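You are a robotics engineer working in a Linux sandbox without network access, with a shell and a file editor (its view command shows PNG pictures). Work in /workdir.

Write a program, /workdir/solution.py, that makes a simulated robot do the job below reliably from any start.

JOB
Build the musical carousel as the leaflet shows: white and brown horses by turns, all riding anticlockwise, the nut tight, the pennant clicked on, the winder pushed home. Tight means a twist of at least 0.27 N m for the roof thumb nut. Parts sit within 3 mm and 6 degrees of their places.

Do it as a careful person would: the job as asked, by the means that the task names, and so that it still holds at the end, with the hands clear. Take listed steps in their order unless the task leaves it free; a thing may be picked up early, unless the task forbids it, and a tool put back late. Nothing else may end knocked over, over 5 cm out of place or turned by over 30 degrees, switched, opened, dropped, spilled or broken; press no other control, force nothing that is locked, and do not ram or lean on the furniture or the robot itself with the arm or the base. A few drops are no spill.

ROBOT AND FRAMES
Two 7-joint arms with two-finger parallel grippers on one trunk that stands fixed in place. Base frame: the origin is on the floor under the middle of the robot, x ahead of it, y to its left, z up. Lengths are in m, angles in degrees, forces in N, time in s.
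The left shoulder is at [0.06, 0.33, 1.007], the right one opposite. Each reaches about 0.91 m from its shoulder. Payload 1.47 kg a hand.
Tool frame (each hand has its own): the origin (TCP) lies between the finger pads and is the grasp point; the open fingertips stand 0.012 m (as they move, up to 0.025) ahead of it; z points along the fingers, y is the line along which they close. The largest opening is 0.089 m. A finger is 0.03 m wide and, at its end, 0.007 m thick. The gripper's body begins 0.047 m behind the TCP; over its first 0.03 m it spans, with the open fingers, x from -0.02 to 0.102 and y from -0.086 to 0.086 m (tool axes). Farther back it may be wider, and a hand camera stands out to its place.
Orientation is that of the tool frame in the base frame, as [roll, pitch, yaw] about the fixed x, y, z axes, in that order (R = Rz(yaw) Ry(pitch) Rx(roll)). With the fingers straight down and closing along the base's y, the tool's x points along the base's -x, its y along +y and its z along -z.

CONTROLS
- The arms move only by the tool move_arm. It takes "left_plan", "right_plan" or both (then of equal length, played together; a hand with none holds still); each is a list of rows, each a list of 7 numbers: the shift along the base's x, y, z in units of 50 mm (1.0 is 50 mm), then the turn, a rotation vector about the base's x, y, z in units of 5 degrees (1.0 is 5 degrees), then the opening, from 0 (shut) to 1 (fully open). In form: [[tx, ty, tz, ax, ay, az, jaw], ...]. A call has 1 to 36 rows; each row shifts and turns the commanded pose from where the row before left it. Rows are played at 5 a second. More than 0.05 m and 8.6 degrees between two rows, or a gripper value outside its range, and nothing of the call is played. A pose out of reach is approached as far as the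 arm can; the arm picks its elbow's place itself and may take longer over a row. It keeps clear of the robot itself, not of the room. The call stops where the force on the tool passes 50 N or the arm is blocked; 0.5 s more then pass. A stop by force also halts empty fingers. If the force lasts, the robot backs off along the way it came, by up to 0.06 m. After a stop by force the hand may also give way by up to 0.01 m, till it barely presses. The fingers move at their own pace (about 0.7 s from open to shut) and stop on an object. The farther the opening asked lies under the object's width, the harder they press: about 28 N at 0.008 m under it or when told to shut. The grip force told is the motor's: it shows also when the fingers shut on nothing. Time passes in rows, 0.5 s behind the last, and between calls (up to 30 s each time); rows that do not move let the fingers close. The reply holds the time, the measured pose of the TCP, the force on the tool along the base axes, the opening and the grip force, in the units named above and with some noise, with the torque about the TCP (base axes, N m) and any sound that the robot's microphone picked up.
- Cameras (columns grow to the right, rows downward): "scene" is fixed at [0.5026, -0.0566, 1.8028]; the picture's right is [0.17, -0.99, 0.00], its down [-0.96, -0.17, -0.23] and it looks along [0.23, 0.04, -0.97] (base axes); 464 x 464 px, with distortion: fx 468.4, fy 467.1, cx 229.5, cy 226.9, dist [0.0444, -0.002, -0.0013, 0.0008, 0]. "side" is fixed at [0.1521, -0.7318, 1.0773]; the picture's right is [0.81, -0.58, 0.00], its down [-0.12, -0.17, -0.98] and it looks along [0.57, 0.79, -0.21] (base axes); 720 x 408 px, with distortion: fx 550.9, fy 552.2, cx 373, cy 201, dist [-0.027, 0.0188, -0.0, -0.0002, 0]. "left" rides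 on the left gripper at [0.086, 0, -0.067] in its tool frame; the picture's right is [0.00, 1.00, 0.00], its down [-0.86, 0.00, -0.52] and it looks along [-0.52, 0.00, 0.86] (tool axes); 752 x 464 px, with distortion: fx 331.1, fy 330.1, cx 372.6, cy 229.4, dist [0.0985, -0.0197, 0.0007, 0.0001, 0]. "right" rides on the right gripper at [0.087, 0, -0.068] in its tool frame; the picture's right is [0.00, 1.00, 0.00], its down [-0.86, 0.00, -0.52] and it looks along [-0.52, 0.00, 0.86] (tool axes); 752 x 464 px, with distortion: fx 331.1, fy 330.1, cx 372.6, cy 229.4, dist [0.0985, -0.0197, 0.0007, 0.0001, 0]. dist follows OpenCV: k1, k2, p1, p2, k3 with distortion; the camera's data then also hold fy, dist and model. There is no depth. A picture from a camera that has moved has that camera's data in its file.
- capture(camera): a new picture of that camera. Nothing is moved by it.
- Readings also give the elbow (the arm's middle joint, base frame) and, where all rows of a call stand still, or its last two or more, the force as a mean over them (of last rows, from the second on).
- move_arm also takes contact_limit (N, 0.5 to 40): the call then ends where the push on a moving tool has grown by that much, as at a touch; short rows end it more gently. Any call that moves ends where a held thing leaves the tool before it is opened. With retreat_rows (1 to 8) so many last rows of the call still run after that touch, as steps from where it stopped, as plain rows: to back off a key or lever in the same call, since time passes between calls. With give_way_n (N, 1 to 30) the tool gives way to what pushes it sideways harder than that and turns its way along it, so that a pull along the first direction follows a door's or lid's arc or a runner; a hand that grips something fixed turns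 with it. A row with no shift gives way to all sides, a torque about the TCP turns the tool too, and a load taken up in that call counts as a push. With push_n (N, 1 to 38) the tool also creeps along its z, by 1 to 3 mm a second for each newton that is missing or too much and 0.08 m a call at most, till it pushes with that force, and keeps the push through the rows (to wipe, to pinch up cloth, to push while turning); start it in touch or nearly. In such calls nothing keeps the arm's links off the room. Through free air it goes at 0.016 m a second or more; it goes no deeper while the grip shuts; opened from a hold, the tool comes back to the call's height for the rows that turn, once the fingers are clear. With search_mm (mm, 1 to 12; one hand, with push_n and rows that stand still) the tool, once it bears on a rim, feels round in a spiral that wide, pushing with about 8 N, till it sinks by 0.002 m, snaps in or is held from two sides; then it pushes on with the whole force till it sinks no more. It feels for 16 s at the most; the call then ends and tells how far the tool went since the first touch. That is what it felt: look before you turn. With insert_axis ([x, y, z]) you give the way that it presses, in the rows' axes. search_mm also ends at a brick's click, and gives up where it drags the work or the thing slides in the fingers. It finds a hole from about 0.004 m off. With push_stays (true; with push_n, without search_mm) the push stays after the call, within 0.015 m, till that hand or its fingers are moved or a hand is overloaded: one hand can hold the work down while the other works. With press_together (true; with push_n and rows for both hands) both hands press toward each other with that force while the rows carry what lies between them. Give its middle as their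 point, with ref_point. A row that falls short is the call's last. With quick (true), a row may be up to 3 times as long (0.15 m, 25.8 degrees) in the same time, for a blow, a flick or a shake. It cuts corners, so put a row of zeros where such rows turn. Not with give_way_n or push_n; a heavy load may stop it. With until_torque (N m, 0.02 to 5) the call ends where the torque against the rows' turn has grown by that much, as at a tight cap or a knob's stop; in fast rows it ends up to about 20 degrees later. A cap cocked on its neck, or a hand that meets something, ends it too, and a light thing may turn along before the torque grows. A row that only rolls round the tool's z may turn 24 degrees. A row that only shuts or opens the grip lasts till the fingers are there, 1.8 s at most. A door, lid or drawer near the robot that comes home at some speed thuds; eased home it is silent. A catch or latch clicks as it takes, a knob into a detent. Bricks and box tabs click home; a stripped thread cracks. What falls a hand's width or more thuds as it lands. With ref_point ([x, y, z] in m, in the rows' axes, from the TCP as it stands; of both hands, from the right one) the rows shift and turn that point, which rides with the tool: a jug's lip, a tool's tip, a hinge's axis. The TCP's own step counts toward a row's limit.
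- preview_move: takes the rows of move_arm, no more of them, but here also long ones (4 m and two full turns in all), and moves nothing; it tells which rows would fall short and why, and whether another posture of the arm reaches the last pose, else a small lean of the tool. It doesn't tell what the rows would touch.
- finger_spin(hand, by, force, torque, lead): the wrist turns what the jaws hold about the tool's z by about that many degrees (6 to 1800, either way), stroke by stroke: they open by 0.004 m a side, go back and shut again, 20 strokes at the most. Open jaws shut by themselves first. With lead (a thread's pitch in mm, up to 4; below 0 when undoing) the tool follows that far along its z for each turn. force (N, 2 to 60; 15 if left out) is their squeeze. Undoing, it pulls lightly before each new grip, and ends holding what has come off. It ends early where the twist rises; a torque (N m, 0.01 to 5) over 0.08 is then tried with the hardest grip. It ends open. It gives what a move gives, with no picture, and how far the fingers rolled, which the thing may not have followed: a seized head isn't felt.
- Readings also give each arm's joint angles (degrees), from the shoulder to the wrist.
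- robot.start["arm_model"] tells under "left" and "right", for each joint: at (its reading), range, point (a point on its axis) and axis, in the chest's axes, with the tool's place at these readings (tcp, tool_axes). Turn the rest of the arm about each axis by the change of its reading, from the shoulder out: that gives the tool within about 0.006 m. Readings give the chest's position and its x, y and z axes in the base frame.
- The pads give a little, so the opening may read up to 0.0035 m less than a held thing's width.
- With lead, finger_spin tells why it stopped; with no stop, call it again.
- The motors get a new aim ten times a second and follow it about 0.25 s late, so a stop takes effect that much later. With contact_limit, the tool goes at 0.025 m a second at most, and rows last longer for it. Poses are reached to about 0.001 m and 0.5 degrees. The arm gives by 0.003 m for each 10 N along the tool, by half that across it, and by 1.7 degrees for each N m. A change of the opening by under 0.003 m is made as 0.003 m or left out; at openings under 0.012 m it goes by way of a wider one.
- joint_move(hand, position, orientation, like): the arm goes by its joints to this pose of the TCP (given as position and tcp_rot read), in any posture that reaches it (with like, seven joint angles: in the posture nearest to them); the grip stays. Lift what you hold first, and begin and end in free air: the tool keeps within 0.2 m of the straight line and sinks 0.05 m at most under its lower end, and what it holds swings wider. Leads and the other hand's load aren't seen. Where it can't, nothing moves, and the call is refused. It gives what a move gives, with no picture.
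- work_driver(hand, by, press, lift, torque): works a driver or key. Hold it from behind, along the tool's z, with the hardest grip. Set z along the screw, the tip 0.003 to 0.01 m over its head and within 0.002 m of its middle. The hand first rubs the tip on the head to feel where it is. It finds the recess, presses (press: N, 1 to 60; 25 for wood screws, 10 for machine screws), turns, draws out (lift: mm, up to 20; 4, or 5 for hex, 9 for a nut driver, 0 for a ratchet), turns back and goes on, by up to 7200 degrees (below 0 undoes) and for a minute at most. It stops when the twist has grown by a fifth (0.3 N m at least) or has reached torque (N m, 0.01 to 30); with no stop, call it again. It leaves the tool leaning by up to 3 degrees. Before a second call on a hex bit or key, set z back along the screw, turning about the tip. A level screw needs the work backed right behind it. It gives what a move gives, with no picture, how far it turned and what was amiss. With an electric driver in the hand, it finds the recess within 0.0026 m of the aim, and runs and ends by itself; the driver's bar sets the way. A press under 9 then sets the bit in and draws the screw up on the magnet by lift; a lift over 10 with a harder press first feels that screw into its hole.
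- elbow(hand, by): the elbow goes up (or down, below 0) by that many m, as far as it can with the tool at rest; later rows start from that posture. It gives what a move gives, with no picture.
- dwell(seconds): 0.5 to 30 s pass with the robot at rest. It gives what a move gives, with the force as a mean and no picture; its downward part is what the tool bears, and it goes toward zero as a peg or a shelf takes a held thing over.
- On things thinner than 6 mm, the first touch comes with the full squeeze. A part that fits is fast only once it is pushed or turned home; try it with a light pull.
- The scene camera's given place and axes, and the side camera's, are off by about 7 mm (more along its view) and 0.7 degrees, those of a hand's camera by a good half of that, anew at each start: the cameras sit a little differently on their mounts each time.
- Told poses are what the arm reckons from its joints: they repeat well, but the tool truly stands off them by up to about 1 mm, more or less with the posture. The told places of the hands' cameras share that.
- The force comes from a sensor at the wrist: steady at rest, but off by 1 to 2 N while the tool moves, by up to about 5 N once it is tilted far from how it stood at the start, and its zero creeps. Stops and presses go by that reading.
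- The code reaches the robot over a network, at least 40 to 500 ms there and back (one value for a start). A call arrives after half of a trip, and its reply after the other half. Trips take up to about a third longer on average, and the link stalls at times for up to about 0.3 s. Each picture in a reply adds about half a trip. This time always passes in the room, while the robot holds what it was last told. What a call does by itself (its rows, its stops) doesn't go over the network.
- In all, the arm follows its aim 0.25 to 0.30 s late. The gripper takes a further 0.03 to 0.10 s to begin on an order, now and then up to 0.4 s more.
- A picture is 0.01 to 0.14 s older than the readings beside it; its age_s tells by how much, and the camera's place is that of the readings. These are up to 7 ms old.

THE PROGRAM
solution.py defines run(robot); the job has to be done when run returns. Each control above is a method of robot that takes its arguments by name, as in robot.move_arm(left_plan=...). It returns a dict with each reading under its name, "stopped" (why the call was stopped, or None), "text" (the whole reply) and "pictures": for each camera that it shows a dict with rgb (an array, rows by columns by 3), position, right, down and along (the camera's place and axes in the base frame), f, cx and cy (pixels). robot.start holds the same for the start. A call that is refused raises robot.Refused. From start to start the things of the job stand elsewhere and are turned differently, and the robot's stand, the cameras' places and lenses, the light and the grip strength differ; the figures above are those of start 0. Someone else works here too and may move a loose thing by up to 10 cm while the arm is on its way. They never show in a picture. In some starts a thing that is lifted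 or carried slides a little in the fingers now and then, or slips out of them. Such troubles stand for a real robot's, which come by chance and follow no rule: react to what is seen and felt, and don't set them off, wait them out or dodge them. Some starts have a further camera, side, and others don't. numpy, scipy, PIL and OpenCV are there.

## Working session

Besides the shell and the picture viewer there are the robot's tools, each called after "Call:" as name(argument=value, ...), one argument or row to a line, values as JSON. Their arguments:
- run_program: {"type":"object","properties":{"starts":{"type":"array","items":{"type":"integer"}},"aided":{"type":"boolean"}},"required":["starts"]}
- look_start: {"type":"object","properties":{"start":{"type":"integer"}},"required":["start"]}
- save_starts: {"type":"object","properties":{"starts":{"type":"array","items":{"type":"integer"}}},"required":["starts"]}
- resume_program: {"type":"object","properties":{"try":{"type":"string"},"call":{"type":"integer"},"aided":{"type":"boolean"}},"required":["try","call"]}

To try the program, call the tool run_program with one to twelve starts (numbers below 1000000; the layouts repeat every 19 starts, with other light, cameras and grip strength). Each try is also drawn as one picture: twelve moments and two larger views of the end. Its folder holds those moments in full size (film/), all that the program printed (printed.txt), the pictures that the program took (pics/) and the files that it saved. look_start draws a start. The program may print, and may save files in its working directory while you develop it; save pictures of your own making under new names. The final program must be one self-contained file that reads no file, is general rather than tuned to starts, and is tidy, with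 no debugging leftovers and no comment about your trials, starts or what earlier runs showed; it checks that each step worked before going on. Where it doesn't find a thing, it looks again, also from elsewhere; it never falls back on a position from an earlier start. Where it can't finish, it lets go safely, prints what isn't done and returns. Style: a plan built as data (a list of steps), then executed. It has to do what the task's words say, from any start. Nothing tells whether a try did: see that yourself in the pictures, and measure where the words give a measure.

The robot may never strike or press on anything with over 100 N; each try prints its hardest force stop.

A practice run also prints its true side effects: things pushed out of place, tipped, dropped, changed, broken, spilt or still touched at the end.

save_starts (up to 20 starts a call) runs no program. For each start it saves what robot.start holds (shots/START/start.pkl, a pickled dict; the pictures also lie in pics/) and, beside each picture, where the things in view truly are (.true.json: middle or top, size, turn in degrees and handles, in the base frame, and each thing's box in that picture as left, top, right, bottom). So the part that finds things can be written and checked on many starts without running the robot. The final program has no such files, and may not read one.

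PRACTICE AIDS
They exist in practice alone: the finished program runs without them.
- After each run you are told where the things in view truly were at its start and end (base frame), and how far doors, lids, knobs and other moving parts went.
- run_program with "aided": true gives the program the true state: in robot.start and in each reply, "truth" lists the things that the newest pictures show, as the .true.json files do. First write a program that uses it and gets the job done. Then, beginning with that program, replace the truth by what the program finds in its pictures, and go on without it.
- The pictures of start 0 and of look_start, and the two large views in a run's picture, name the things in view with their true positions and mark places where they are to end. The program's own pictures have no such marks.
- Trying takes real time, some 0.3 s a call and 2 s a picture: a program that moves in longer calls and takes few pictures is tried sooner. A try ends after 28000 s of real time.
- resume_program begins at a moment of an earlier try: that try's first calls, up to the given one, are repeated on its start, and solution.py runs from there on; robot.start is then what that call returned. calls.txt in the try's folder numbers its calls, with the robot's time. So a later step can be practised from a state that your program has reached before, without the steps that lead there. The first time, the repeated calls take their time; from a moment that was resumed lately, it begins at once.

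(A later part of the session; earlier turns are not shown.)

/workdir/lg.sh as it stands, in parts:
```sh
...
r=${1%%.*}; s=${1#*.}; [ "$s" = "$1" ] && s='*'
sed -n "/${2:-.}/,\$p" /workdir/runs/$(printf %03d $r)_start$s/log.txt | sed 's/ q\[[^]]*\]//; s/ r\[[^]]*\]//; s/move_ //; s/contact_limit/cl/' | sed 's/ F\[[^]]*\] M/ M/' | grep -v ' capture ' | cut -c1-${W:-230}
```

```bash
cd /workdir && cat src/c_vision.py
```

```text
# ---------------------------------------------------------------- seeing

# Mean and spread of log green, log red/green and log blue/green, relative to the felt's.
SHADES = {FELT: ((0, 0, 0), (0.3, 0.035, 0.035)), WOOD: ((0.3, 0.29, -0.21), (0.35, 0.05, 0.06)),
          PINK: ((-0.05, 0.57, 0.17), (0.45, 0.12, 0.05)), CREAM: ((0.6, 0.16, -0.01), (0.28, 0.05, 0.05)),
          BLUE: ((0.35, -0.12, 0.23), (0.35, 0.06, 0.05)), BRASS: ((-0.1, 0.34, -0.9), (0.5, 0.12, 0.2)),
          RED: ((-0.85, 1.05, -0.01), (0.45, 0.22, 0.08)), WHITE: ((0.45, 0.14, 0.04), (0.3, 0.04, 0.045)),
          BROWN: ((-0.4, 0.48, -0.26), (0.35, 0.09, 0.09)), NAVY: ((-0.45, -0.2, 0.55), (0.3, 0.15, 0.13)),
          STEEL: ((0.1, 0.19, 0.09), (0.45, 0.1, 0.04)), SILVER: ((0.6, 0.1, 0.09), (0.4, 0.06, 0.07)),
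          HOLE: ((-1.3, 0.3, -0.4), (0.55, 0.5, 0.8))}
SHADE_TABLE = np.array([SHADES.get(colour, ((0, 0, 0), (9, 9, 9))) for colour in range(17)], np.float32)
GLARE = (0.6, 0.15, 0.02)
SEEN, FAINT, GONE = 0.45, 0.37, 0.3


def likeness(shades, colours):
    """From 0 to 1: how well the shades fit these colours."""
    mean, spread = SHADE_TABLE[colours, 0], SHADE_TABLE[colours, 1]
    return 1 / (1 + ((((shades - mean) / spread) ** 2).sum(axis=-1) / 8) ** 3)


class Camera:
    """What has been learnt about a camera: how it sits on its mount, and its colour cast."""

    def __init__(self):
        self.mount = np.eye(4)
        self.felt = np.log([100.0, 110.0, 100.0])


class View:
    """A picture with the place that it was taken from."""

    def __init__(self, picture, camera, fingers=(), told=None):
        self.camera, self.fingers = camera, list(fingers)
        self.image = np.asarray(picture["rgb"], np.float32)[..., :3]
        self.focal = np.array([picture["f"], picture.get("fy", picture["f"])])
        self.middle = np.array([picture["cx"], picture["cy"]])
        self.dist = np.array(picture.get("dist", np.zeros(5)), float)
        if told is None:
            axes = np.array([picture["right"], picture["down"], picture["along"]]).T
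            told = shift(*picture["position"])
            told[:3, :3] = Rotation.from_matrix(axes).as_matrix()
        self.told, self.jitter = told, np.eye(4)

    @property
    def pose(self):
        return self.told @ self.camera.mount @ self.jitter

    @property
    def eye(self):
        return self.pose[:3, 3]

    def project(self, points):
        local = apply(inv(self.pose), points)
        depth = np.maximum(local[..., 2], 1e-4)
        x, y = np.clip(local[..., 0] / depth, -1.4, 1.4), np.clip(local[..., 1] / depth, -1.1, 1.1)
        k1, k2, p1, p2, k3 = self.dist
        rr = x * x + y * y
        scale = 1 + rr * (k1 + rr * (k2 + rr * k3))
        bent = np.stack([x * scale + 2 * p1 * x * y + p2 * (rr + 2 * x * x),
                         y * scale + p1 * (rr + 2 * y * y) + 2 * p2 * x * y], axis=-1)
        return bent * self.focal + self.middle

    def rays(self, pixels):
        flat = ((np.asarray(pixels, float) - self.middle) / self.focal).reshape(-1, 1, 2)
        straight = cv2.undistortPoints(flat, np.eye(3), self.dist)[:, 0]
        return unit(np.c_[straight, np.ones(len(straight))] @ self.pose[:3, :3].T)

    def shows(self, pixels, margin=3):
        size = np.array(self.image.shape[1::-1])
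        return ((pixels >= margin) & (pixels < size - 1 - margin)).all(axis=-1)

    def shades(self, rgb):
        red, green, blue = np.moveaxis(np.log(rgb + 4) - self.camera.felt, -1, 0)
        shades = np.stack([green, red - green, np.maximum(blue - green, -1)], axis=-1).astype(np.float32)
        shades[(rgb[..., 0] > 250) & (rgb[..., 1] > 235) & (rgb[..., 2] > 190)] = GLARE
        return shades

    def on_level(self, pixels, height):
        """The points at this height that the pixels show; nan where they look above it."""
        rays = self.rays(pixels)
        reach = (height - self.eye[2]) / np.where(np.abs(rays[:, 2]) < 1e-9, 1e-9, rays[:, 2])
        return self.eye + np.where(reach > 0, reach, np.nan)[:, None] * rays


def sample(image, pixels):
    """The image's values at a grid of pixel positions."""
    return cv2.remap(image, pixels.astype(np.float32), None, cv2.INTER_LINEAR,
                     borderMode=cv2.BORDER_REPLICATE)


@dataclass
class Outline:
    """Points on a body's visible edges, with the colours to be expected on both sides."""
    view: View
    body: Body
    points: np.ndarray
    normals: np.ndarray
    colours: np.ndarray
    found: np.ndarray = None
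    weights: np.ndarray = None

    def misses(self):
        pixels = self.view.project(apply(self.body.pose, self.points))
        return ((self.found - pixels) * self.normals).sum(axis=1)


def outline_of(view, body, others, density=4.0):
    if not view.shows(view.project(apply(body.pose, body.surface[::5]))).any():
        return Outline(view, body, np.zeros((0, 3)), np.zeros((0, 2)), np.zeros((0, 2), int))
    eye = apply(inv(body.pose), view.eye)
    edges = [edge for solid in body.solids
             for edge in solid.edges(eye, density * norm(eye - solid.centre) / view.focal[0])]
    points, directions = (np.concatenate(column) for column in zip(*edges))
    pixels = view.project(apply(body.pose, points))
    ahead = view.project(apply(body.pose, points + 0.1 * MM * directions)) - pixels
    normals = unit(ahead[:, ::-1] * [1, -1])
    keep = view.shows(pixels, 6)
    points, pixels, normals = points[keep], pixels[keep], normals[keep]
    if not len(points):
        return Outline(view, body, points, normals, np.zeros((0, 2), int))
    probes = pixels[:, None] + np.array([-2.0, -0.35, 0.35, 2.0])[:, None] * normals[:, None]
    scene = [body] + [b for b in others if b is not body] + view.fingers
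    depth, colours, owners = (v.reshape(-1, 4) for v in cast(scene, view.eye, view.rays(probes)))
    depth = np.minimum(depth, 9.0)
    distance = norm(points - eye)
    keep = ((np.abs(depth[:, 1:3] - distance[:, None]).min(axis=1) < 0.03 * distance)
            & (depth[:, 1:3].min(axis=1) > 0.97 * distance)
            & (owners[:, 1:3] == 0).any(axis=1) & (colours != HIDDEN).all(axis=1)
            & (colours[:, 0] == colours[:, 1]) & (colours[:, 2] == colours[:, 3])
            & ((colours[:, 1] != colours[:, 2]) | (np.ptp(depth[:, 1:3], axis=1) > 8 * MM)))
    return Outline(view, body, points[keep], normals[keep], colours[keep, 1:3])


def match_edges(outline, reach):
    """Looks for the picture's edge across each point of the outline, within so many pixels."""
    view = outline.view
    pixels = view.project(apply(outline.body.pose, outline.points))
    steps = np.arange(-reach - 3, reach + 3.1, 0.5)
    grid = pixels[:, None] + steps[:, None] * outline.normals[:, None]
    profiles = sample(view.image, grid)
    slope = 2 * norm(gaussian_filter1d(profiles, 1.2, axis=1, order=1))
    rows, inner = np.arange(len(pixels)), np.arange(6, len(steps) - 6)
    peaks = (slope[:, inner] >= slope[:, inner - 1]) & (slope[:, inner] > slope[:, inner + 1])
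    quality = peaks * slope[:, inner] ** 2 / (slope[:, inner] ** 2 + 9.0 ** 2)
    shades = view.shades(gaussian_filter1d(profiles, 1.0, axis=1))
    for side, offset in enumerate((-4, 4)):
        own, other = outline.colours[:, side, None], outline.colours[:, 1 - side, None]
        telling = (own != other) & ~np.isin(other, (ANY, MIRROR, HOLE))
        beside = shades[:, inner + offset]
        quality *= (0.3 + 0.7 * likeness(beside, own)) * (1 - 0.5 * telling * likeness(beside, other))
    choice = (quality * np.exp(-0.5 * (steps[inner] / reach) ** 2)).argmax(axis=1)
    at = inner[choice]
    before, here, after = slope[rows, at - 1], slope[rows, at], slope[rows, at + 1]
    fine = np.clip(0.5 * (after - before) / np.maximum(2 * here - before - after, 1e-6), -0.5, 0.5)
    outline.found = pixels + (steps[at] + 0.5 * fine)[:, None] * outline.normals
    outline.weights = quality[rows, choice]


class Free:
    """Lets a fit change a pose: a body's, a camera's mount or a view's jitter.

    The spreads (mm and degrees) say how far it may well be off, along and about the
    axes of `about`, a frame given relative to the pose.
    """

    def __init__(self, thing, shifts, turns, about=np.eye(4)):
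        self.thing, self.about = thing, about
        self.field = {Camera: "mount", View: "jitter"}.get(type(thing), "local")
        self.spread = np.r_[np.ones(3) * shifts * MM, np.radians(np.ones(3) * turns)]
        self.first, self.change = getattr(thing, self.field), np.zeros(6)

    def move(self, step):
        self.change += step
        change = self.change * self.spread
        motion = shift(*change[:3]) @ turn(*np.degrees(change[3:]))
        setattr(self.thing, self.field, self.first @ self.about @ motion @ inv(self.about))

    def effect(self, outline, places, gradient):
        """How the outline's points move across their edges for each unit of change."""
        if outline.body.rides_on(self.thing):
            frame, sign = self.thing.pose @ self.about, 1
        elif self.thing is outline.view or self.thing is outline.view.camera:
            frame, sign = outline.view.pose @ self.about, -1
        else:
            return np.zeros((len(places), 6))
        axes = frame[:3, :3] @ turn(*np.degrees(-self.change[3:] * self.spread[3:]))[:3, :3]
        moment = np.cross(places - frame[:3, 3], gradient)
        return sign * np.c_[gradient @ axes, moment @ axes] * self.spread


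def fit(views, bodies, frees, others=(), reaches=(8, 5, 3, 2), density=4.0):
    """Moves the free poses till the bodies' outlines lie on the pictures' edges."""
    outlines = []
    for reach in reaches:
        outlines = [outline_of(view, body, [*bodies, *others], density)
                    for view in views for body in bodies]
        outlines = [outline for outline in outlines if len(outline.points)]
        for outline in outlines:
            match_edges(outline, reach)
        for tolerance in (0.7 * reach, 0.4 * reach, 0.25 * reach):
            matrix = np.eye(6 * len(frees))
            pull = -np.concatenate([free.change for free in frees])
            for outline in outlines:
                places = apply(outline.body.pose, outline.points)
                moved = outline.view.project(places[:, None] + 1e-5 * np.eye(3))
                moved -= outline.view.project(places)[:, None]
                gradient = (moved * outline.normals[:, None]).sum(axis=2) / 1e-5
                effect = np.hstack([free.effect(outline, places, gradient) for free in frees])
                misses = outline.misses()
                doubt = (0.5 ** 2 + (0.2 * MM * norm(gradient)) ** 2) * max(1, len(misses) / 25)
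                weights = outline.weights / (1 + (misses / tolerance) ** 2) ** 2 / doubt
                matrix += effect.T @ (effect * weights[:, None])
                pull += effect.T @ (weights * misses)
            for free, step in zip(frees, np.linalg.solve(matrix, pull).reshape(-1, 6)):
                free.move(step)
    return outlines


def edge_marks(views, body, others):
    """From 0 to 1 for each point of the body's outline: whether the pictures show it where it should be."""
    marks = [np.zeros(0)]
    for view in views:
        outline = outline_of(view, body, others, 2.5)
        if len(outline.points):
            match_edges(outline, 2)
            marks.append(np.minimum(outline.weights / 0.4, 1) / (1 + (outline.misses() / 1.3) ** 4))
    return np.concatenate(marks)


def agreement(views, body, others):
    """From 0 to 1: how surely the pictures show the body."""
    marks = edge_marks(views, body, others)
    return marks.sum() / (len(marks) + 3)


def has_gone(views, body, others):
    """Whether the pictures show the body's place well, but not the body."""
    marks = edge_marks(views, body, others)
    return (marks.sum() + 15) / (len(marks) + 15) < GONE


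def refit(views, part, others):
    """Fits a part that may have shifted or swung by more than its edges' spacing; gives its agreement."""
    believed, tried = part.local, []
    nudges = [*np.random.default_rng(0).normal(0, 1.2, (14, 6)), *np.outer((-8, -6, -4, -2, 2, 4, 6, 8), np.eye(6)[5])]
    for nudge, off, reaches in [(0, 1, (3, 2)), (0, 3, (10, 6, 3, 2)), *[(n, 4, (10, 6, 3, 2)) for n in nudges]]:
        part.local = believed
        free = part.free(off)
        free.move(nudge)
        fit(views, [part], [free], others, reaches)
        tried.append((agreement(views, part, others) + 0.04 * (not tried), part.local))
        if len(tried) >= 2 and max(score for score, _ in tried) > 0.68:
            break
    score, part.local = max(tried, key=lambda each: each[0])
    log("REFIT", np.array([s for s, _ in tried]))
    return score


def best_views(views, point, count=4):
    """The views that show the point from nearest."""
    return sorted(views, key=lambda view: norm(view.eye - point) - view.shows(view.project(point), 20))[:count]


def marks_of(body, lie, telling=False):
    """Points of each colour that show when the body lies so; those of the commonest colour first.

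    Telling marks are those that show which way the body is turned.
    """
    richness, surface = 10 if telling else 1, apply(lie, body.surface)
    lying, turned = ([Body(body.name, body.solids, turn(z=yaw) @ lie)] for yaw in (0, 0.4 * body.period))
    random, points, colours = np.random.default_rng(0), [], []
    for eye in np.array([(0, 0, 1), (1, 0, 1), (0, 1, 1), (-1, 0, 1), (0, -1, 1)]):
        rays = unit(random.uniform(surface.min(axis=0), surface.max(axis=0), (400 * richness, 3)) - eye)
        depth, colour, _ = cast(lying, eye, rays)
        plain = ~np.isin(colour, (ANY, MIRROR, HOLE))
        if telling:
            plain &= colour != cast(turned, eye, rays)[1]
        points.append(eye + rays[plain] * depth[plain, None])
        colours.append(colour[plain])
    points, colours = np.concatenate(points), np.concatenate(colours)
    counts = np.sqrt(richness * np.bincount(colours)).astype(int)
    chosen = np.concatenate([random.permutation(np.flatnonzero(colours == colour))[:counts[colour]]
                             for colour in np.argsort(-counts)])
    return points[chosen], colours[chosen]


class Search:
    """Looks for a body's colours in those parts of the pictures that the known bodies leave open."""

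    def __init__(self, views, known):
        self.maps = []
        for view in views:
            pixels = np.indices(view.image.shape[1::-1]).T[::4, ::4]
            free = cast(known + view.fingers, view.eye, view.rays(pixels))[2] < 0
            free = cv2.erode(free.reshape(pixels.shape[:2]).astype(np.float32), None)
            self.maps.append((view, view.shades(view.image), free))

    def support(self, points, colours):
        """From 0 to 1, for each row of points: how well the pictures show them in these colours."""
        total, seen = 0, 0.4 * len(colours)
        for view, shades, free in self.maps:
            pixels = view.project(points)
            shown = view.shows(pixels) * sample(free, pixels / 4)
            total += (likeness(sample(shades, pixels), colours) * shown).sum(axis=1)
            seen += shown.sum(axis=1)
        return total / seen

    def scan(self, points, colours, places, yaws):
        """The best support and its yaw for each place."""
        scores = np.array([self.support(places[:, None] + apply(turn(z=yaw), points), colours) for yaw in yaws])
        return scores.max(axis=0), yaws[scores.argmax(axis=0)]

    def guesses(self, body, lie, grid, yaws, count=3):
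        """The best supported poses of the body, lying so at one of a grid of places."""
        points, colours = marks_of(body, lie)
        main = points[colours == colours[0]]
        anchor = main[norm(main - main.mean(axis=0)).argmin()]
        size = np.ptp(points[:, :2], axis=0).min()
        grid = grid[::1 + int(size / 0.08), ::1 + int(size / 0.08)].reshape(-1, 3)
        rough = np.concatenate([self.support(some[:, None] + anchor * UP, colours[:1])
                                for some in np.array_split(grid, 4)])
        places = grid[np.argsort(-rough)[:min(int(300 + 6000 * size), 20 + (rough > 0.4 * rough.max()).sum())]]
        scores, turned = self.scan(points - anchor + anchor * UP, colours, places, yaws)
        for _ in range(count):
            best = scores.argmax()
            origin = places[best] - apply(turn(z=turned[best]), anchor - anchor * UP)
            scores[norm(places - places[best]) < max(size, 30 * MM)] = 0
            around = grid[np.argsort(norm(grid - origin))[:80]]
            fine, yaw = self.scan(points, colours, around, yaws if count > 1 else turned[best] + np.arange(-5, 6, 5))
            yield fine.max(), shift(*around[fine.argmax()]) @ turn(z=yaw[fine.argmax()]) @ lie

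    def spots(self, body, grid, count=2):
        """The places of a grid over which most of the body's colours are to be seen."""
        size, amount = np.ptp(body.surface, axis=0).max() / norm(grid[0, 1, :2] - grid[0, 0, :2]), 0
        for colour in np.unique(marks_of(body, np.eye(4))[1]):
            shown = np.max([[self.support(row[:, None] + height * UP, [colour]) for row in grid]
                            for height in (0.005, 0.012, 0.02, 0.03)], axis=0)
            amount += np.sqrt(gaussian_filter(shown ** 3, size / 6))
        for _ in range(count):
            best = np.unravel_index(amount.argmax(), amount.shape)
            amount[norm(grid - grid[best]) < 0.06] = 0
            yield grid[best]

    def likely_turns(self, body):
        """The body's pose, turned on the spot in the few ways that the pictures support best."""
        if not body.period:
            return [body.pose]
        place = shift(*body.pose[:3, 3])
        points, colours = marks_of(body, inv(place) @ body.pose, telling=True)
        turns = np.array([place @ turn(z=yaw) for yaw in range(0, body.period, 2)])
        support = self.support(np.array([apply(turned, points) for turned in turns]), colours)
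        peaks = (support == maximum_filter1d(support, 21, mode="wrap")) & (support > 0.88 * support.max())
        return turns[peaks][np.argsort(-support[peaks])[:3]] @ inv(place) @ body.pose


def felt_patches(view):
    """The poses of patches of one colour that have the felt's size."""
    cell = 4 * MM
    y, x = np.meshgrid(np.arange(-0.9, 0.9, cell), np.arange(0, 1.3, cell))
    pixels = view.project(np.stack([x, y, np.full_like(x, FELT_HEIGHT)], axis=-1))
    tints = view.shades(cv2.blur(sample(view.image, pixels), (2, 2)))[..., 1:]
    left = view.shows(pixels)
    for _ in range(8):
        values, counts = np.unique((tints[left] / 0.03).round(), axis=0, return_counts=True)
        alike = view.shows(pixels) & (norm(tints - 0.03 * values[counts.argmax()]) < 0.09)
        left &= ~alike
        solid = cv2.morphologyEx(alike.astype(np.uint8), cv2.MORPH_OPEN, np.ones((3, 3)))
        labels = cv2.connectedComponents(solid)[1]
        if labels.any():
            patch = np.argwhere(labels == np.bincount(labels[labels > 0]).argmax())
            (row, column), sides, angle = cv2.minAreaRect(patch.astype(np.float32))
            if np.allclose(np.sort(sides) * cell, np.sort(FELT_SIZE), atol=0.035):
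                yaw = wrap(angle + 90 * (sides[0] < sides[1]) + 90, 180) - 90
                yield shift(row * cell, column * cell - 0.9, FELT_HEIGHT) @ turn(z=yaw)


def learn_felt(views, things):
    """Takes the cameras' colour cast from the felt."""
    for camera in {view.camera for view in views}:
        shown = []
        for view in (view for view in views if view.camera is camera):
            rows, columns = np.indices(view.image.shape[:2])[:, ::6, ::6].reshape(2, -1)
            colours = cast(things + view.fingers, view.eye, view.rays(np.c_[columns, rows]))[1]
            shown.append(view.image[rows, columns][colours == FELT])
        if sum(map(len, shown)) > 50:
            camera.felt = np.log(np.median(np.concatenate(shown), axis=0) + 4)
```

```bash
cd /workdir && cat src/b_kit.py; sed -n '/^class Body/,$p' src/a_geom.py
```

```text
# ---------------------------------------------------------------- the kit
# A part's origin is the middle of its foot (the winder's lies on its axis).  The kit's
# frame is the drum's, with x toward the winder's bush.

ALONG_X, ALONG_Y = turn(y=90), turn(x=-90)
TABLE_HEIGHT, FELT_HEIGHT = 0.742, 0.749
FELT_SIZE = np.array([0.705, 0.315])
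SPINDLE_TOP = 211 * MM
SOCKET_RADIUS = 45 * MM
IN_BUSH = shift(73.6 * MM, 0, 24 * MM)

BOARD = [box((-352.5, 352.5), (-157.3, 157.3), (-7, 0), FELT),
         box((-360, 360), (-165, 165), (-7, -0.05), WOOD)]
LEAFLET = [Block([(x, y, z) for x in (left, left + 30)
                  for y, z in ((195, -9), (310, 270), (440, 270), (440, -9))], ANY)
           for left in range(-270, 270, 30)]
HOLDER = [Lathe([(9.4, 0, BROWN), (9.4, 13, BROWN), (3.5, 13, ANY), (0, 12)])]
REST = [box((-17, -9.4), (-5.8, 5.8), (0, 12.1), BROWN), box((6.5, 14.5), (-5.2, 5.2), (0, 12.1), BROWN)]
BUSH = Lathe([(0, 52, BRASS), (7.8, 52, BRASS), (7.8, 72, BRASS), (4.4, 72, ANY), (0, 72)], shift(z=24 * MM) @ ALONG_X)
DRUM = [Lathe([(0, 0.2, PINK), (69.1, 0.2, PINK), (69.1, 6.6, PINK), (65.6, 10.1, PINK),
               (65.6, 33.6, BRASS), (65.6, 37.4, PINK), (64.4, 40, PINK), (58, 40, PINK),
               (58, 12, PINK), (0, 12)]),
        Lathe([(0, 12, MIRROR), (3, 12, MIRROR), (3, 209.5, MIRROR), (1.5, 211, MIRROR), (0, 211)]),
        BUSH,
        *[box(x, (-23.1, 23.1), (12, 18.5), MIRROR) for x in ((11, 13.5), (46.5, 49))],
        *[box((11, 49), y, (12, 18.5), MIRROR) for y in ((-23.1, -20.6), (20.6, 23.1))]]
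MOVEMENT = [bevelled((-15.7, 15.7), (-19.7, 19.7), (0.3, 7.9), 0.6, STEEL),
            bevelled((-8.8, 8.8), (-19.5, -6.1), (6, 25.7), 1.6, STEEL),
            box((-15, -1), (-4, 18), (7, 10.4), STEEL),
            Lathe([(0, -4.8, BRASS), (5.9, -4.8, BRASS), (5.9, 18.9, BRASS), (0, 18.9)],
                  shift(5 * MM, 0, 14.3 * MM) @ ALONG_Y)]
WINDER = [Lathe([(0, -19, BRASS), (2.9, -19, BRASS), (2.9, 6, BRASS), (0, 6)], ALONG_X),
          *[plate([(3.4, 0), (9.3, 12.9 * s), (11.9, 14 * s), (16.3, 13.7 * s), (18.6, 11 * s),
                   (16.7, 0)], (-2.8, 2.8), BRASS) for s in (-1, 1)]]
COVER = [Lathe([(0, 0.1, CREAM), (65.9, 0.1, CREAM), (65.9, 4, CREAM), (11.8, 4, CREAM),
                (11.8, 15, CREAM), (3.2, 15, HOLE), (0, 15)])]
PLATFORM = [Lathe([(0, 0.1, BLUE), (63.6, 0.1, BRASS), (63.6, 4.2, BRASS), (61.9, 4.2, BLUE),
                   (11.7, 4.2, BLUE), (11.7, 17.9, BLUE), (3.3, 17.9, HOLE), (0, 17.9)]),
            *[Lathe([(0, 4, BRASS), (5.9, 4, BRASS), (5.9, 16.3, BRASS), (2.9, 16.2, HOLE), (0, 16.2)],
                    turn(z=angle) @ shift(SOCKET_RADIUS)) for angle in (0, 90, 180, 270)]]
COLUMN = [Lathe([(0, 0.1, BRASS), (13, 0.1, BRASS), (13, 5.2, MIRROR), (12.3, 5.2, MIRROR),
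                 (12.3, 80, BRASS), (13, 80, BRASS), (13, 85.2, SILVER), (12.2, 86.1, SILVER),
                 (3.9, 86.1, ANY), (0, 86.1)])]
ROOF = [Lathe([(0, 0.1, BRASS), (68.3, 0.1, BRASS), (68.3, 2.7, STRIPED), (68.3, 8, STRIPED),
               (11.8, 24.7, PINK), (11.8, 40, PINK), (3.2, 40, HOLE), (0, 40)])]
NUT = [Lathe([(0, 0.1, BRASS), (11.8, 0.1, BRASS), (11.8, 12.5, BRASS), (2.5, 15.8, BRASS),
              (2.5, 23, BRASS), (1.4, 24, BRASS), (0, 24)])]
PENNANT = [Lathe([(0, 0.1, RED), (6.4, 0.1, RED), (6.4, 13, RED), (4.5, 14, RED), (1.1, 14, BRASS),
                  (1.1, 37.6, BRASS), (0, 37.6)]),
           upright([(1, 25), (1, 36.8), (19.6, 30.9)], (-0.3, 0.3), RED)]


def horse(coat, saddle):
    legs = ([(12, 43), (16, 46), (22.3, 41), (20, 38)],
            [(19.6, 40), (22.3, 41), (20.9, 32.6), (18, 32.6)],
            [(-17, 44), (-13, 44), (-14.2, 36.5), (-17.1, 38.5)],
            [(-14.2, 36.5), (-17.1, 38.5), (-23.3, 33.5), (-21.5, 30.7)])
    return [Lathe([(0, 0, BRASS), (2.45, 0, BRASS), (2.45, 77.7, BRASS), (5.9, 79.7, BRASS),
                   (5.9, 90, BRASS), (2.5, 93.1, BRASS), (2.3, 95.4, BRASS), (0, 95.4)]),
            upright([(-15.8, 56.4), (-19.5, 51), (-16.5, 43.7), (12, 43.1), (16.1, 47), (16.1, 56)],
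                    (-5.4, 5.4), coat),
            upright([(7.2, 56), (16.4, 52), (19.9, 70), (16.6, 73.4)], (-5.4, 5.4), coat),
            upright([(16.6, 73.4), (20.4, 71.3), (26.4, 61), (25.5, 58.6), (17.5, 61.9)],
                    (-5.4, 5.4), coat),
            box((-7, 7), (-6.1, 6.1), (48.9, 57.3), saddle),
            upright([(4.1, 58), (8, 58), (16.5, 73), (15.2, 74.8)], (-1.6, 1.6), BRASS),
            upright([(-18, 56), (-18, 52.5), (-24, 51), (-25.7, 54.1)], (-1.7, 1.7), BRASS),
            upright([(-23.1, 53), (-25.8, 53), (-27.2, 42.9), (-24.2, 42.9)], (-1.7, 1.7), BRASS),
            *[upright(leg, (2.2 * s, 4.8 * s), coat) for leg in legs for s in (-1, 1)]]


def across(width, point, frame=np.eye(4), headings=range(0, 360, 5)):
    """A place to hold a part by: its width there (mm), and frames at the point whose y axes span it."""
    return width * MM, np.array([shift(*np.array(point) * MM) @ frame @ turn(z=heading) for heading in headings])


class Part(Body):
    """A part that looks the same every `period` degrees (0: round), and may lean by `play` degrees in its seat.

    It comes on a `stand`, which has it `raised` so high above its `home` on the felt.  Once it has
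    `fallen`, it may lie tipped by up to `tips` degrees, and is taken by one of its `holds`.
    """

    def __init__(self, name, solids, holds=(), period=360, play=0.5, tips=45, stand=None, raised=0.0):
        super().__init__(name, solids)
        self.holds, self.period, self.play, self.tips = holds, period, play, tips
        self.stand, self.raised = stand, raised
        self.home, self.fallen, self.wheeled = None, False, 0

    def resting(self, lie):
        """The turned pose, with the part's middle over the origin and its lowest point level with it."""
        points = apply(lie, self.surface)
        return shift(*-points.mean(axis=0)[:2], -points[:, 2].min()) @ lie

    def lies(self):
        """The ways in which it may lie after a fall, at even steps."""
        for tilt in np.arange(0, self.tips + 1, 22.5):
            count = max(1, round(4 * np.sin(np.radians(tilt))) * self.period // 90)
            for heading in np.arange(count) * self.period / count:
                yield self.resting(turn(y=tilt) @ turn(z=heading))

    def free(self, off):
        """Its freedom in a fit, some `off` mm from where it is thought: seated, held, fallen or standing."""
        if isinstance(self.parent, Body):
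            return Free(self, (0.3, 0.3, 0.2), (self.play, self.play, 3 * bool(self.period)))
        if self.parent:
            pads, axis = inv(self.local) @ shift(z=10 * MM), self.local[:3, 2]
            pads = pads @ turn(y=np.degrees(np.arctan2(axis[0], axis[2])))
            return Free(self, (off, 0.3, off), (0.7, 2 * off, 2 * off * bool(self.period)), pads)
        if self.fallen:
            turns = 2 * off * np.array([1, 1, bool(self.period)])
            return Free(self, off / 2, turns, shift(*self.surface.mean(axis=0)))
        lean = 2 * bool(self.stand)
        return Free(self, (off, off, off / 10), (lean, lean, 2 * off * bool(self.period)))


def kit():
    """The parts by name, the easiest to see first."""
    by_pole = [across(11.8, (0, 0, 85)), across(4.9, (0, 0, 24)), across(4.9, (0, 0, 8))]
    by_sides = [across(39.4, (0, 0, 7), headings=(0, 180)), across(31.4, (0, 0, 4), headings=(90, 270))]
    by_wings = [across(28, (14, 0, 0), headings=(0, 180)), across(5.8, (-5, 0, 0), ALONG_X)]
    parts = [Part("drum", DRUM, tips=0),
             Part("cover", COVER, [across(23.5, (0, 0, 10))], period=0),
             Part("platform", PLATFORM, [across(23.5, (0, 0, 12))], period=90, play=2),
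             Part("roof", ROOF, [across(23.5, (0, 0, 33))], period=60, play=1),
             Part("column", COLUMN, [across(25.5, (0, 0, z)) for z in (65, 43, 20)], period=0, tips=113),
             Part("movement", MOVEMENT, by_sides, tips=180),
             *[Part(f"{which} {coat} horse", horse(*colours), by_pole, play=3, tips=135, stand=HOLDER)
               for coat, colours in (("white", (WHITE, RED)), ("brown", (BROWN, NAVY))) for which in ("first", "second")],
             Part("winder", WINDER, by_wings, play=2, tips=90, stand=REST, raised=15 * MM),
             Part("nut", NUT, [across(23.5, (0, 0, 6))], period=0, tips=158),
             Part("pennant", PENNANT, [across(12.8, (0, 0, 6))], tips=135)]
    return {part.name: part for part in parts}
class Body:
    """Solids that move together.  A body that is attached to a parent moves with it."""

    def __init__(self, name, solids, pose=None, spacing=6 * MM):
        self.name, self.solids, self.spacing = name, solids, spacing
        self.parent, self.local = None, pose

    @property
    def pose(self):
        """Its pose in the base frame, or None while it is not found."""
        if not self.parent:
            return self.local
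        carrier = self.parent.pose
        return None if carrier is None else carrier @ self.local

    @pose.setter
    def pose(self, pose):
        self.local = inv(self.parent.pose) @ pose if self.parent else pose

    def attach(self, parent):
        pose, self.parent = self.pose, parent
        self.pose = pose

    def rides_on(self, thing):
        return self is thing or isinstance(self.parent, Body) and self.parent.rides_on(thing)

    def free(self, off):
        """Its freedom in a fit: none, unless it is a part."""
        return Free(self, 0, 0)

    @property
    def middle(self):
        return apply(self.pose, self.surface.mean(axis=0))

    @property
    def lowest(self):
        return apply(self.pose, self.surface)[:, 2].min()

    @cached_property
    def surface(self):
        return np.unique(np.concatenate([s.surface(self.spacing) for s in self.solids]).round(4), axis=0)


def cast(bodies, eye, rays):
    """Distance, colour and body number of what each unit ray meets first."""
    best = np.full(len(rays), np.inf)
    colours, owners = np.full(len(rays), ANY), np.full(len(rays), -1)
    for number, body in enumerate(bodies):
        start, local = apply(inv(body.pose), eye), rays @ body.pose[:3, :3]
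        toward = np.array([solid.centre for solid in body.solids]) - start
        miss = (toward ** 2).sum(axis=1) - [solid.radius ** 2 for solid in body.solids]
        within = (toward @ local.T) ** 2 > miss[:, None]
        for index in np.flatnonzero(within.any(axis=1)):
            near = np.flatnonzero(within[index])
            t, colour = body.solids[index].hit(start, local[near])
            nearer = t < best[near]
            near = near[nearer]
            best[near], colours[near], owners[near] = t[nearer], colour[nearer], number
    return best, colours, owners
```

```bash
cd /workdir; cat vw.py; ls runs/036_start49 | grep -E "view05[3-5]"; python vw.py 36.49 1 2 545:+winder:130 546:+winder:130 545:winder:130 546:winder:130
```

```text
"""vw.py RUN scale cols N[:part[:halfsize]] ...  shows saved views (upright), optionally cropped round a part with its believed outline"""
from off import *
run,sc,cols=sys.argv[1],float(sys.argv[2]),int(sys.argv[3]); ims=[]
for a in sys.argv[4:]:
    ps=a.split(':'); v=load_view(run,int(ps[0])); b=v.bench; O=[];crop=None
    if len(ps)>1:
        p=[q for n,q in b.parts.items() if n.startswith(ps[1].lstrip('+').replace('_',' '))][0]
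        if ps[1][0]=='+': O=[outline_of(v,q,b.things,6) for q in b.things]
        c=v.project(apply(p.pose,p.surface.mean(0))); r=float(ps[2]) if len(ps)>2 else 100
        if r: crop=(c[0]-r,c[1]-r,c[0]+r,c[1]+r)
    ims.append(draw(v,O,sc,crop,v.side!='scene'))
montage('a',ims,cols)
view0535.pkl
view0536.pkl
view0538.pkl
view0545.pkl
view0546.pkl
view0553.pkl
view0555.pkl
view0556.pkl
```

```bash
cd /workdir && for s in 42 43 44 45 46 47 48 49 50 54; do echo == $s; awk '/^STEP/{p=($0 ~ /winder/)} p && /^(STEP|SIGHT|TRUE winder|LEFT|PRINT|FOLLOW|LEVEL)/' runs/036_start$s/log.txt | sed 's/ dru .* win / win /; s/ base \[[^]]*\]//; s/TRUE winder \[[^]]*\]/  T/; s/ \[0\.7[0-9]*, 0\.7[0-9]*\]//; s/ heading.*//' | cut -c1-110 | awk '/^  T/{printf "%s\n", $0; next} /^(SIGHT|LEFT)/{printf "%s", $0; next} {print}' | grep -v "^  T" | head -14; done
```

```text
== 42
STEP push home the winder right
SIGHT [0.07 -0.19 -0.54 | 0.12 0.83 yaw 0.73] [0.86, 0.84, 0.74, 0.87]  T off [-0.43 0.2 0.67] yaw -90.0 believed -90.4 tilt 1
LEFT winder [0.22 -0.22 -0.42 | 2.61 3.69 yaw 0.70] win 87/99 nut 88/35 pen 83/239  T off [-0.61 0.29 0.85] yaw -91.0 believed -90.8 tilt 4
STEP grasp the winder right
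STEP push home the winder right
SIGHT [0.54 -0.77 -2.41 | 0.15 -0.31 yaw 2.57] [0.38, 0.0, 0.61, 0.8]  T off [0.59 1.29 3.03] yaw -95.0 believed -91.9 tilt 11
SIGHT [5.86 5.77 0.45 | -0.58 -2.95 yaw -20.17] [0.38, 0.43, 0.13, 0.15]  T off [-5.15 7.45 1.21] yaw -97.0 believed -114.8 tilt 10
PRINT Once more, since the winder has shifted too far in the fingers.
FOLLOW 0.29 > 0.49 [-0.04 0.00 0.13 | 0.00 0.00 yaw -7.50] [75.53 0.00 24.10 | 9.23 1.90 yaw -0.05]
LEFT winder [2.39 0.16 0.43 | 8.80 1.32 yaw 0.27] win 47/66  T off [4.48 2.21 -0.15] yaw -81.0 believed -102.7 tilt 3
FOLLOW 0.18 > 0.27 [0.00 0.00 0.00 | 0.00 0.00 yaw -0.00] [75.98 0.17 24.43 | 8.80 1.33 yaw 0.45]
FOLLOW 0.17 > 0.32 [0.00 0.00 0.00 | 0.00 0.00 yaw 0.00] [75.99 0.17 24.43 | 8.86 1.26 yaw 0.87]
FOLLOW 0.22 > 0.54 [-0.03 -0.06 0.04 | 0.00 0.00 yaw 6.68] [72.91 -0.12 24.32 | 16.73 1.73 yaw -0.25]
FOLLOW 0.36 > 0.37 [0.00 0.00 0.00 | 0.00 0.00 yaw -0.00] [73.08 -0.16 24.25 | 16.72 2.73 yaw -0.23]
== 43
STEP push home the winder right
SIGHT [-0.41 0.11 -0.36 | 0.08 -0.24 yaw -0.34] [0.58, 0.82, 0.73, 0.84]  T off [-0.49 -0.04 -0.53] yaw -90.0 believed -90.3 tilt 1
LEFT winder [0.11 -0.24 -0.19 | -1.66 3.81 yaw 0.45] win 79/105 nut 91/48 pen 71/246  T off [0.78 -0.12 -0.06] yaw -91.0 believed -89.8 tilt 3
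STEP grasp the winder right
STEP push home the winder right
SIGHT [0.36 2.91 0.45 | 0.17 3.00 yaw -8.74] [0.4, 0.0, 0.63, 0.88]  T off [-3.48 1.31 -0.53] yaw -93.0 believed -103.0 tilt 5
SIGHT [-0.90 -0.08 1.00 | -1.02 5.10 yaw -0.25] [0.63, 0.0, 0.25, 0.83]  T off [-2.02 1.53 -0.78] yaw -93.0 believed -95.0 tilt 5
LEFT winder [0.30 -0.53 -0.03 | 0.70 3.79 yaw 1.37] win 76/58  T off [-0.08 1.07 -0.19] yaw -95.0 believed -93.6 tilt 2
STEP level the winder right
LEVEL [1.59 13.9 1.3 ] [1. 2.1 0.6]
LEFT winder [0.52 0.60 0.10 | 1.18 3.93 yaw -3.65] win 90/60  T off [-0.81 1.03 -0.28] yaw -95.0 believed -98.9 tilt 2
PRINT Once more, since the winder sits 0.8 mm and 5.5 degrees off.
STEP level the winder right
LEVEL [1.69 13.9 1.49] [1. 1.9 0.6]
== 44
STEP push home the winder right
SIGHT [0.04 0.37 0.25 | 0.09 0.37 yaw -1.01] [0.54, 0.79, 0.61, 0.8]  T off [-0.2 -1. 0.9] yaw -90.0 believed -90.7 tilt 1
LEFT winder [0.02 -0.37 -0.27 | 0.07 3.81 yaw 1.03] win 76/99 nut 77/59 pen 78/225  T off [0.53 -0.02 0.29] yaw -90.0 believed -89.2 tilt 2
STEP grasp the winder right
STEP push home the winder right
SIGHT [0.08 -1.49 -0.39 | -0.20 3.04 yaw 4.54] [0.57, 0.4, 0.45, 0.78]  T off [1.08 1.47 -0.36] yaw -90.0 believed -85.5 tilt 3
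SIGHT [-0.62 -0.22 0.07 | -0.09 1.35 yaw 0.56] [0.75, 0.88, 0.66, 0.83]  T off [1.95 -0.74 -0.33] yaw -93.0 believed -89.0 tilt 0
SIGHT [-0.27 1.61 -0.28 | -0.02 -1.21 yaw -4.81] [0.62, 0.81, 0.52, 0.84]  T off [0.05 -0.05 0.28] yaw -92.0 believed -93.3 tilt 2
LEFT winder [-0.25 -0.11 -0.48 | 0.70 3.72 yaw 0.67] win 89/101  T off [-0.29 -0.35 0.79] yaw -88.0 believed -87.8 tilt 3
STEP level the winder right
LEVEL [0.2 11.7 1.02] [0.6 1.4 -0.2]
LEFT winder [-0.42 -0.24 -0.45 | -0.57 3.83 yaw 1.66] win 83/101  T off [-0.01 -0.39 0.78] yaw -89.0 believed -87.0 tilt 2
PRINT Once more, since the winder sits 0.7 mm and 4.2 degrees off.
STEP level the winder right
== 45
STEP push home the winder right
SIGHT [0.08 0.06 -0.10 | 0.06 -0.81 yaw -0.14] [0.53, 0.78, 0.7, 0.84]  T off [-0.42 -0.18 0.66] yaw -90.0 believed -90.6 tilt 0
LEFT winder [0.13 -0.42 -0.17 | -0.62 3.38 yaw 1.05] win 79/103 nut 80/45 pen 75/248  T off [0.23 0.44 0.22] yaw -90.0 believed -88.7 tilt 2
STEP grasp the winder right
STEP push home the winder right
SIGHT [1.23 2.42 -2.92 | -0.10 -1.15 yaw -7.85] [0.38, 0.0, 0.5, 0.71]  T off [-3.01 1.6 1.91] yaw -90.0 believed -98.2 tilt 10
SIGHT [6.59 0.28 5.55 | 1.25 -8.58 yaw 2.00] [0.37, 0.3, 0.15, 0.11]  T off [-1.69 7.43 -4.17] yaw -88.0 believed -88.2 tilt 10
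PRINT Once more, since the winder has shifted too far in the fingers.
FOLLOW 0.25 > 0.50 [-0.03 0.04 0.14 | 0.00 0.00 yaw -4.37] [73.95 0.11 24.55 | -10.75 -0.57 yaw 0.44]
LEFT winder [-1.94 0.46 -1.11 | -10.75 3.30 yaw -0.15] win 84/85  T off [-0.69 0.95 -0.15] yaw -89.0 believed -90.2 tilt 12
STEP push home the winder right
SIGHT [0.73 0.88 -2.95 | -0.01 0.84 yaw -2.76] [0.4, 0.05, 0.57, 0.69]  T off [-2.22 0.86 2.48] yaw -88.0 believed -92.6 tilt 11
LEFT winder [0.29 0.65 -1.16 | -5.72 -1.91 yaw -3.60] win 65/96  T off [-1.09 1.75 -0.05] yaw -89.0 believed -93.2 tilt 11
STEP level the winder right
== 46
STEP push home the winder right
SIGHT [-0.69 -0.12 -0.36 | 0.06 0.30 yaw 0.32] [0.58, 0.85, 0.66, 0.87]  T off [0.1 -0.56 -0.46] yaw -90.0 believed -89.4 tilt 1
LEFT winder [0.03 -0.54 -0.38 | -3.78 3.55 yaw 1.83] win 81/92 nut 78/50 pen 79/250  T off [-0.11 -0.38 -0.01] yaw -89.0 believed -87.8 tilt 4
STEP grasp the winder right
STEP push home the winder right
SIGHT [0.58 0.34 -2.33 | -0.05 -2.04 yaw -1.11] [0.28, 0.0, 0.36, 0.87]  T off [-0.33 0.64 1.8 ] yaw -94.0 believed -93.0 tilt 12
LEFT winder [0.16 0.62 -0.71 | -3.39 2.14 yaw -3.40] win 85/65  T off [-1.46 0.25 0.3 ] yaw -91.0 believed -95.1 tilt 7
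STEP level the winder right
LEVEL [0.5 12.8 1.01] [-1.7 -0.3 2.6]
LEFT winder [0.86 0.08 0.27 | -0.29 4.03 yaw -1.40] win 88/66  T off [-0.88 0.85 -0.66] yaw -92.0 believed -93.3 tilt 2
PRINT Once more, since the winder sits 0.9 mm and 4.3 degrees off.
STEP level the winder right
LEVEL [0.49 14. 1.21] [-0.4 -1.3 2.8]
LEFT winder [0.88 0.01 0.29 | 0.20 3.67 yaw -0.77] win 85/70  T off [-0.68 0.64 -0.65] yaw -92.0 believed -92.7 tilt 2
== 47
STEP push home the winder right
SIGHT [-0.25 0.16 -0.23 | 0.15 0.95 yaw -0.37] [0.6, 0.78, 0.63, 0.83]  T off [0.58 -0.21 0.13] yaw -92.0 believed -92.3 tilt 1
LEFT winder [0.12 -0.77 -0.24 | -0.49 3.54 yaw 1.00] win 76/94 nut 70/69 pen 67/247  T off [0.48 -0.39 0.2 ] yaw -92.0 believed -91.0 tilt 2
STEP grasp the winder right
STEP push home the winder right
SIGHT [-0.14 -3.51 -0.76 | 0.03 1.78 yaw 11.10] [0.52, 0.0, 0.44, 0.69]  T off [4.08 0.57 0.71] yaw -94.0 believed -82.2 tilt 4
LEFT winder [-0.06 0.11 -0.48 | -2.84 3.81 yaw 0.40] win 79/90  T off [0.06 -0.81 0.52] yaw -93.0 believed -92.7 tilt 3
STEP level the winder right
LEVEL [0.19 12. 0.61] [0.5 0. 1.4]
LEFT winder [-0.49 0.12 -0.54 | -1.09 4.33 yaw 0.01] win 88/96  T off [-0.28 -0.81 0.62] yaw -93.0 believed -92.9 tilt 2
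PRINT Once more, since the winder sits 0.7 mm and 4.5 degrees off.
STEP level the winder right
LEVEL [0.28 12.8 1.32] [0.4 0.3 1.4]
LEFT winder [-0.43 -0.06 -0.45 | 0.36 4.70 yaw 0.41] win 86/96  T off [-0.08 -0.77 0.57] yaw -93.0 believed -92.5 tilt 3
== 48
STEP push home the winder right
SIGHT [0.55 0.02 0.66 | 0.16 0.26 yaw 0.06] [0.61, 0.45, 0.74, 0.89]  T off [0.62 -0.39 -0.45] yaw -90.0 believed -89.7 tilt 1
LEFT winder [0.47 -0.18 0.29 | -0.44 2.18 yaw 0.27] win 69/69 nut 82/50 pen 86/100  T off [0.73 0.93 -0.58] yaw -90.0 believed -89.1 tilt 2
STEP grasp the winder right
STEP push home the winder right
SIGHT [0.25 -0.90 -0.43 | -0.05 2.35 yaw 2.79] [0.5, 0.19, 0.46, 0.75]  T off [1.15 0.66 -0. ] yaw -91.0 believed -87.3 tilt 2
LEFT winder [0.22 -0.01 -0.00 | -2.87 4.55 yaw 0.72] win 82/103  T off [0.45 -0.15 -0.52] yaw -90.0 believed -89.3 tilt 3
STEP level the winder right
LEVEL [0.81 13.1 1. ] [-0.8 -0.5 0.3]
LEFT winder [0.12 0.03 -0.08 | -0.02 4.33 yaw 1.06] win 79/101  T off [0.53 -0.43 -0.42] yaw -90.0 believed -89.0 tilt 2
PRINT Once more, since the winder sits 0.1 mm and 4.5 degrees off.
STEP level the winder right
LEVEL [-0.39 13.9 0.5 ] [-0.1 -2.3 0.8]
LEFT winder [0.05 -0.07 -0.21 | -0.22 3.73 yaw 0.93] win 80/101  T off [0.55 -0.56 -0.27] yaw -90.0 believed -89.1 tilt 2
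== 49
STEP push home the winder right
SIGHT [-1.53 -0.50 0.13 | 0.21 0.47 yaw 1.85] [0.57, 0.82, 0.68, 0.88]  T off [0.56 -0.89 0.79] yaw -90.0 believed -88.3 tilt 2
LEFT winder [0.10 -0.41 -0.15 | -2.18 4.12 yaw 0.84] win 82/96 nut 85/48 pen 77/247  T off [0.49 0.1 0.34] yaw -89.0 believed -88.5 tilt 3
STEP grasp the winder right
STEP push home the winder right
SIGHT [1.19 3.32 0.05 | 0.75 10.29 yaw -10.66] [0.31, 0.18, 0.29, 0.82]  T off [-4.49 0.64 -0.65] yaw -90.0 believed -100.9 tilt 11
SIGHT [6.33 0.01 3.70 | 0.82 -3.82 yaw 4.88] [0.2, 0.35, 0.13, 0.11]  T off [-2.18 5.58 -2.89] yaw -87.0 believed -85.6 tilt 12
PRINT Once more, since the winder has shifted too far in the fingers.
LEFT winder [-0.07 0.08 -0.90 | -15.23 4.38 yaw -1.19] win 81/83  T off [-0.82 0.31 1.34] yaw -89.0 believed -90.6 tilt 17
STEP push home the winder right
SIGHT [0.16 -1.38 7.08 | 0.32 -7.56 yaw 4.71] [0.25, 0.32, 0.27, 0.81]  T off [1.04 -0.05 -6.66] yaw -91.0 believed -84.7 tilt 19
PRINT Once more, since the winder slipped out of the fingers.
FOLLOW 0.18 > 0.32 [0.00 0.00 0.00 | 0.00 0.00 yaw -0.00] [73.60 -0.03 23.95 | -0.41 1.28 yaw -0.27]
LEFT winder [-0.85 -0.93 -1.79 | -2.22 2.10 yaw -4.06] win 28/59  T off [4. -22.35 1.28] yaw -93.0 believed -94.2 tilt 91
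== 50
STEP push home the winder right
SIGHT [-0.61 -0.10 0.22 | 0.07 0.25 yaw 0.29] [0.63, 0.83, 0.7, 0.81]  T off [0.25 -1.44 -0.52] yaw -89.0 believed -89.2 tilt 1
LEFT winder [0.02 -0.22 -0.31 | -0.07 3.43 yaw 0.08] win 83/101 nut 87/50 pen 84/236  T off [0.87 -0.04 -0.56] yaw -90.0 believed -89.8 tilt 3
STEP grasp the winder right
STEP push home the winder right
SIGHT [-0.87 -2.91 -0.58 | 0.18 2.74 yaw 9.48] [0.54, 0.13, 0.44, 0.79]  T off [3.23 -0.56 0.28] yaw -91.0 believed -82.5 tilt 4
LEFT winder [-0.42 0.10 -0.65 | -0.31 3.07 yaw -0.48] win 90/90  T off [0.48 -0.58 0.11] yaw -93.0 believed -92.8 tilt 2
STEP level the winder right
LEVEL [0.49 13.2 1.11] [-0.6 -1.2 1.3]
LEFT winder [-0.46 -0.10 -0.34 | -0.44 4.75 yaw 0.97] win 86/100  T off [0.37 -0.5 -0.17] yaw -92.0 believed -91.3 tilt 2
PRINT Once more, since the winder sits 0.6 mm and 4.9 degrees off.
STEP level the winder right
LEVEL [0.08 13.1 1.61] [-0.2 -0.8 1.4]
LEFT winder [-0.38 0.15 -0.42 | -0.21 4.03 yaw 0.94] win 86/102  T off [0.37 -0.47 -0.06] yaw -92.0 believed -91.5 tilt 2
== 54
STEP push home the winder right
SIGHT [-0.02 0.10 0.40 | 0.14 0.71 yaw -0.16] [0.53, 0.41, 0.6, 0.86]  T off [-0.5 1.07 -0.13] yaw -91.0 believed -91.1 tilt 1
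LEFT winder [0.51 0.63 -0.05 | 0.04 2.64 yaw -4.13] win 66/62 nut 85/61 pen 83/97  T off [-1.51 1.17 0.32] yaw -92.0 believed -95.2 tilt 2
STEP grasp the winder right
STEP grasp the winder right
STEP grasp the winder right
STEP push home the winder right
SIGHT [-1.94 1.11 -1.31 | 0.19 4.46 yaw -3.42] [0.6, 0.6, 0.42, 0.86]  T off [-2.43 -0.85 0.54] yaw -92.0 believed -96.4 tilt 4
SIGHT [0.31 -0.85 -0.82 | 0.25 -4.89 yaw 2.54] [0.47, 0.81, 0.6, 0.67]  T off [-1.7 -0.85 0.18] yaw -88.0 believed -89.6 tilt 4
LEFT winder [-0.24 -0.51 -0.41 | 0.67 2.61 yaw 0.95] win 85/100  T off [-0.31 0.93 0.56] yaw -91.0 believed -91.5 tilt 2
STEP level the winder right
LEVEL [0.32 13.4 1.3 ] [-0.1 -0.2 0.4]
LEFT winder [-0.12 -0.09 -0.19 | -0.32 3.69 yaw 0.31] win 79/96  T off [-0.18 0.7 0.37] yaw -92.0 believed -92.5 tilt 2
PRINT The carousel is built.
```

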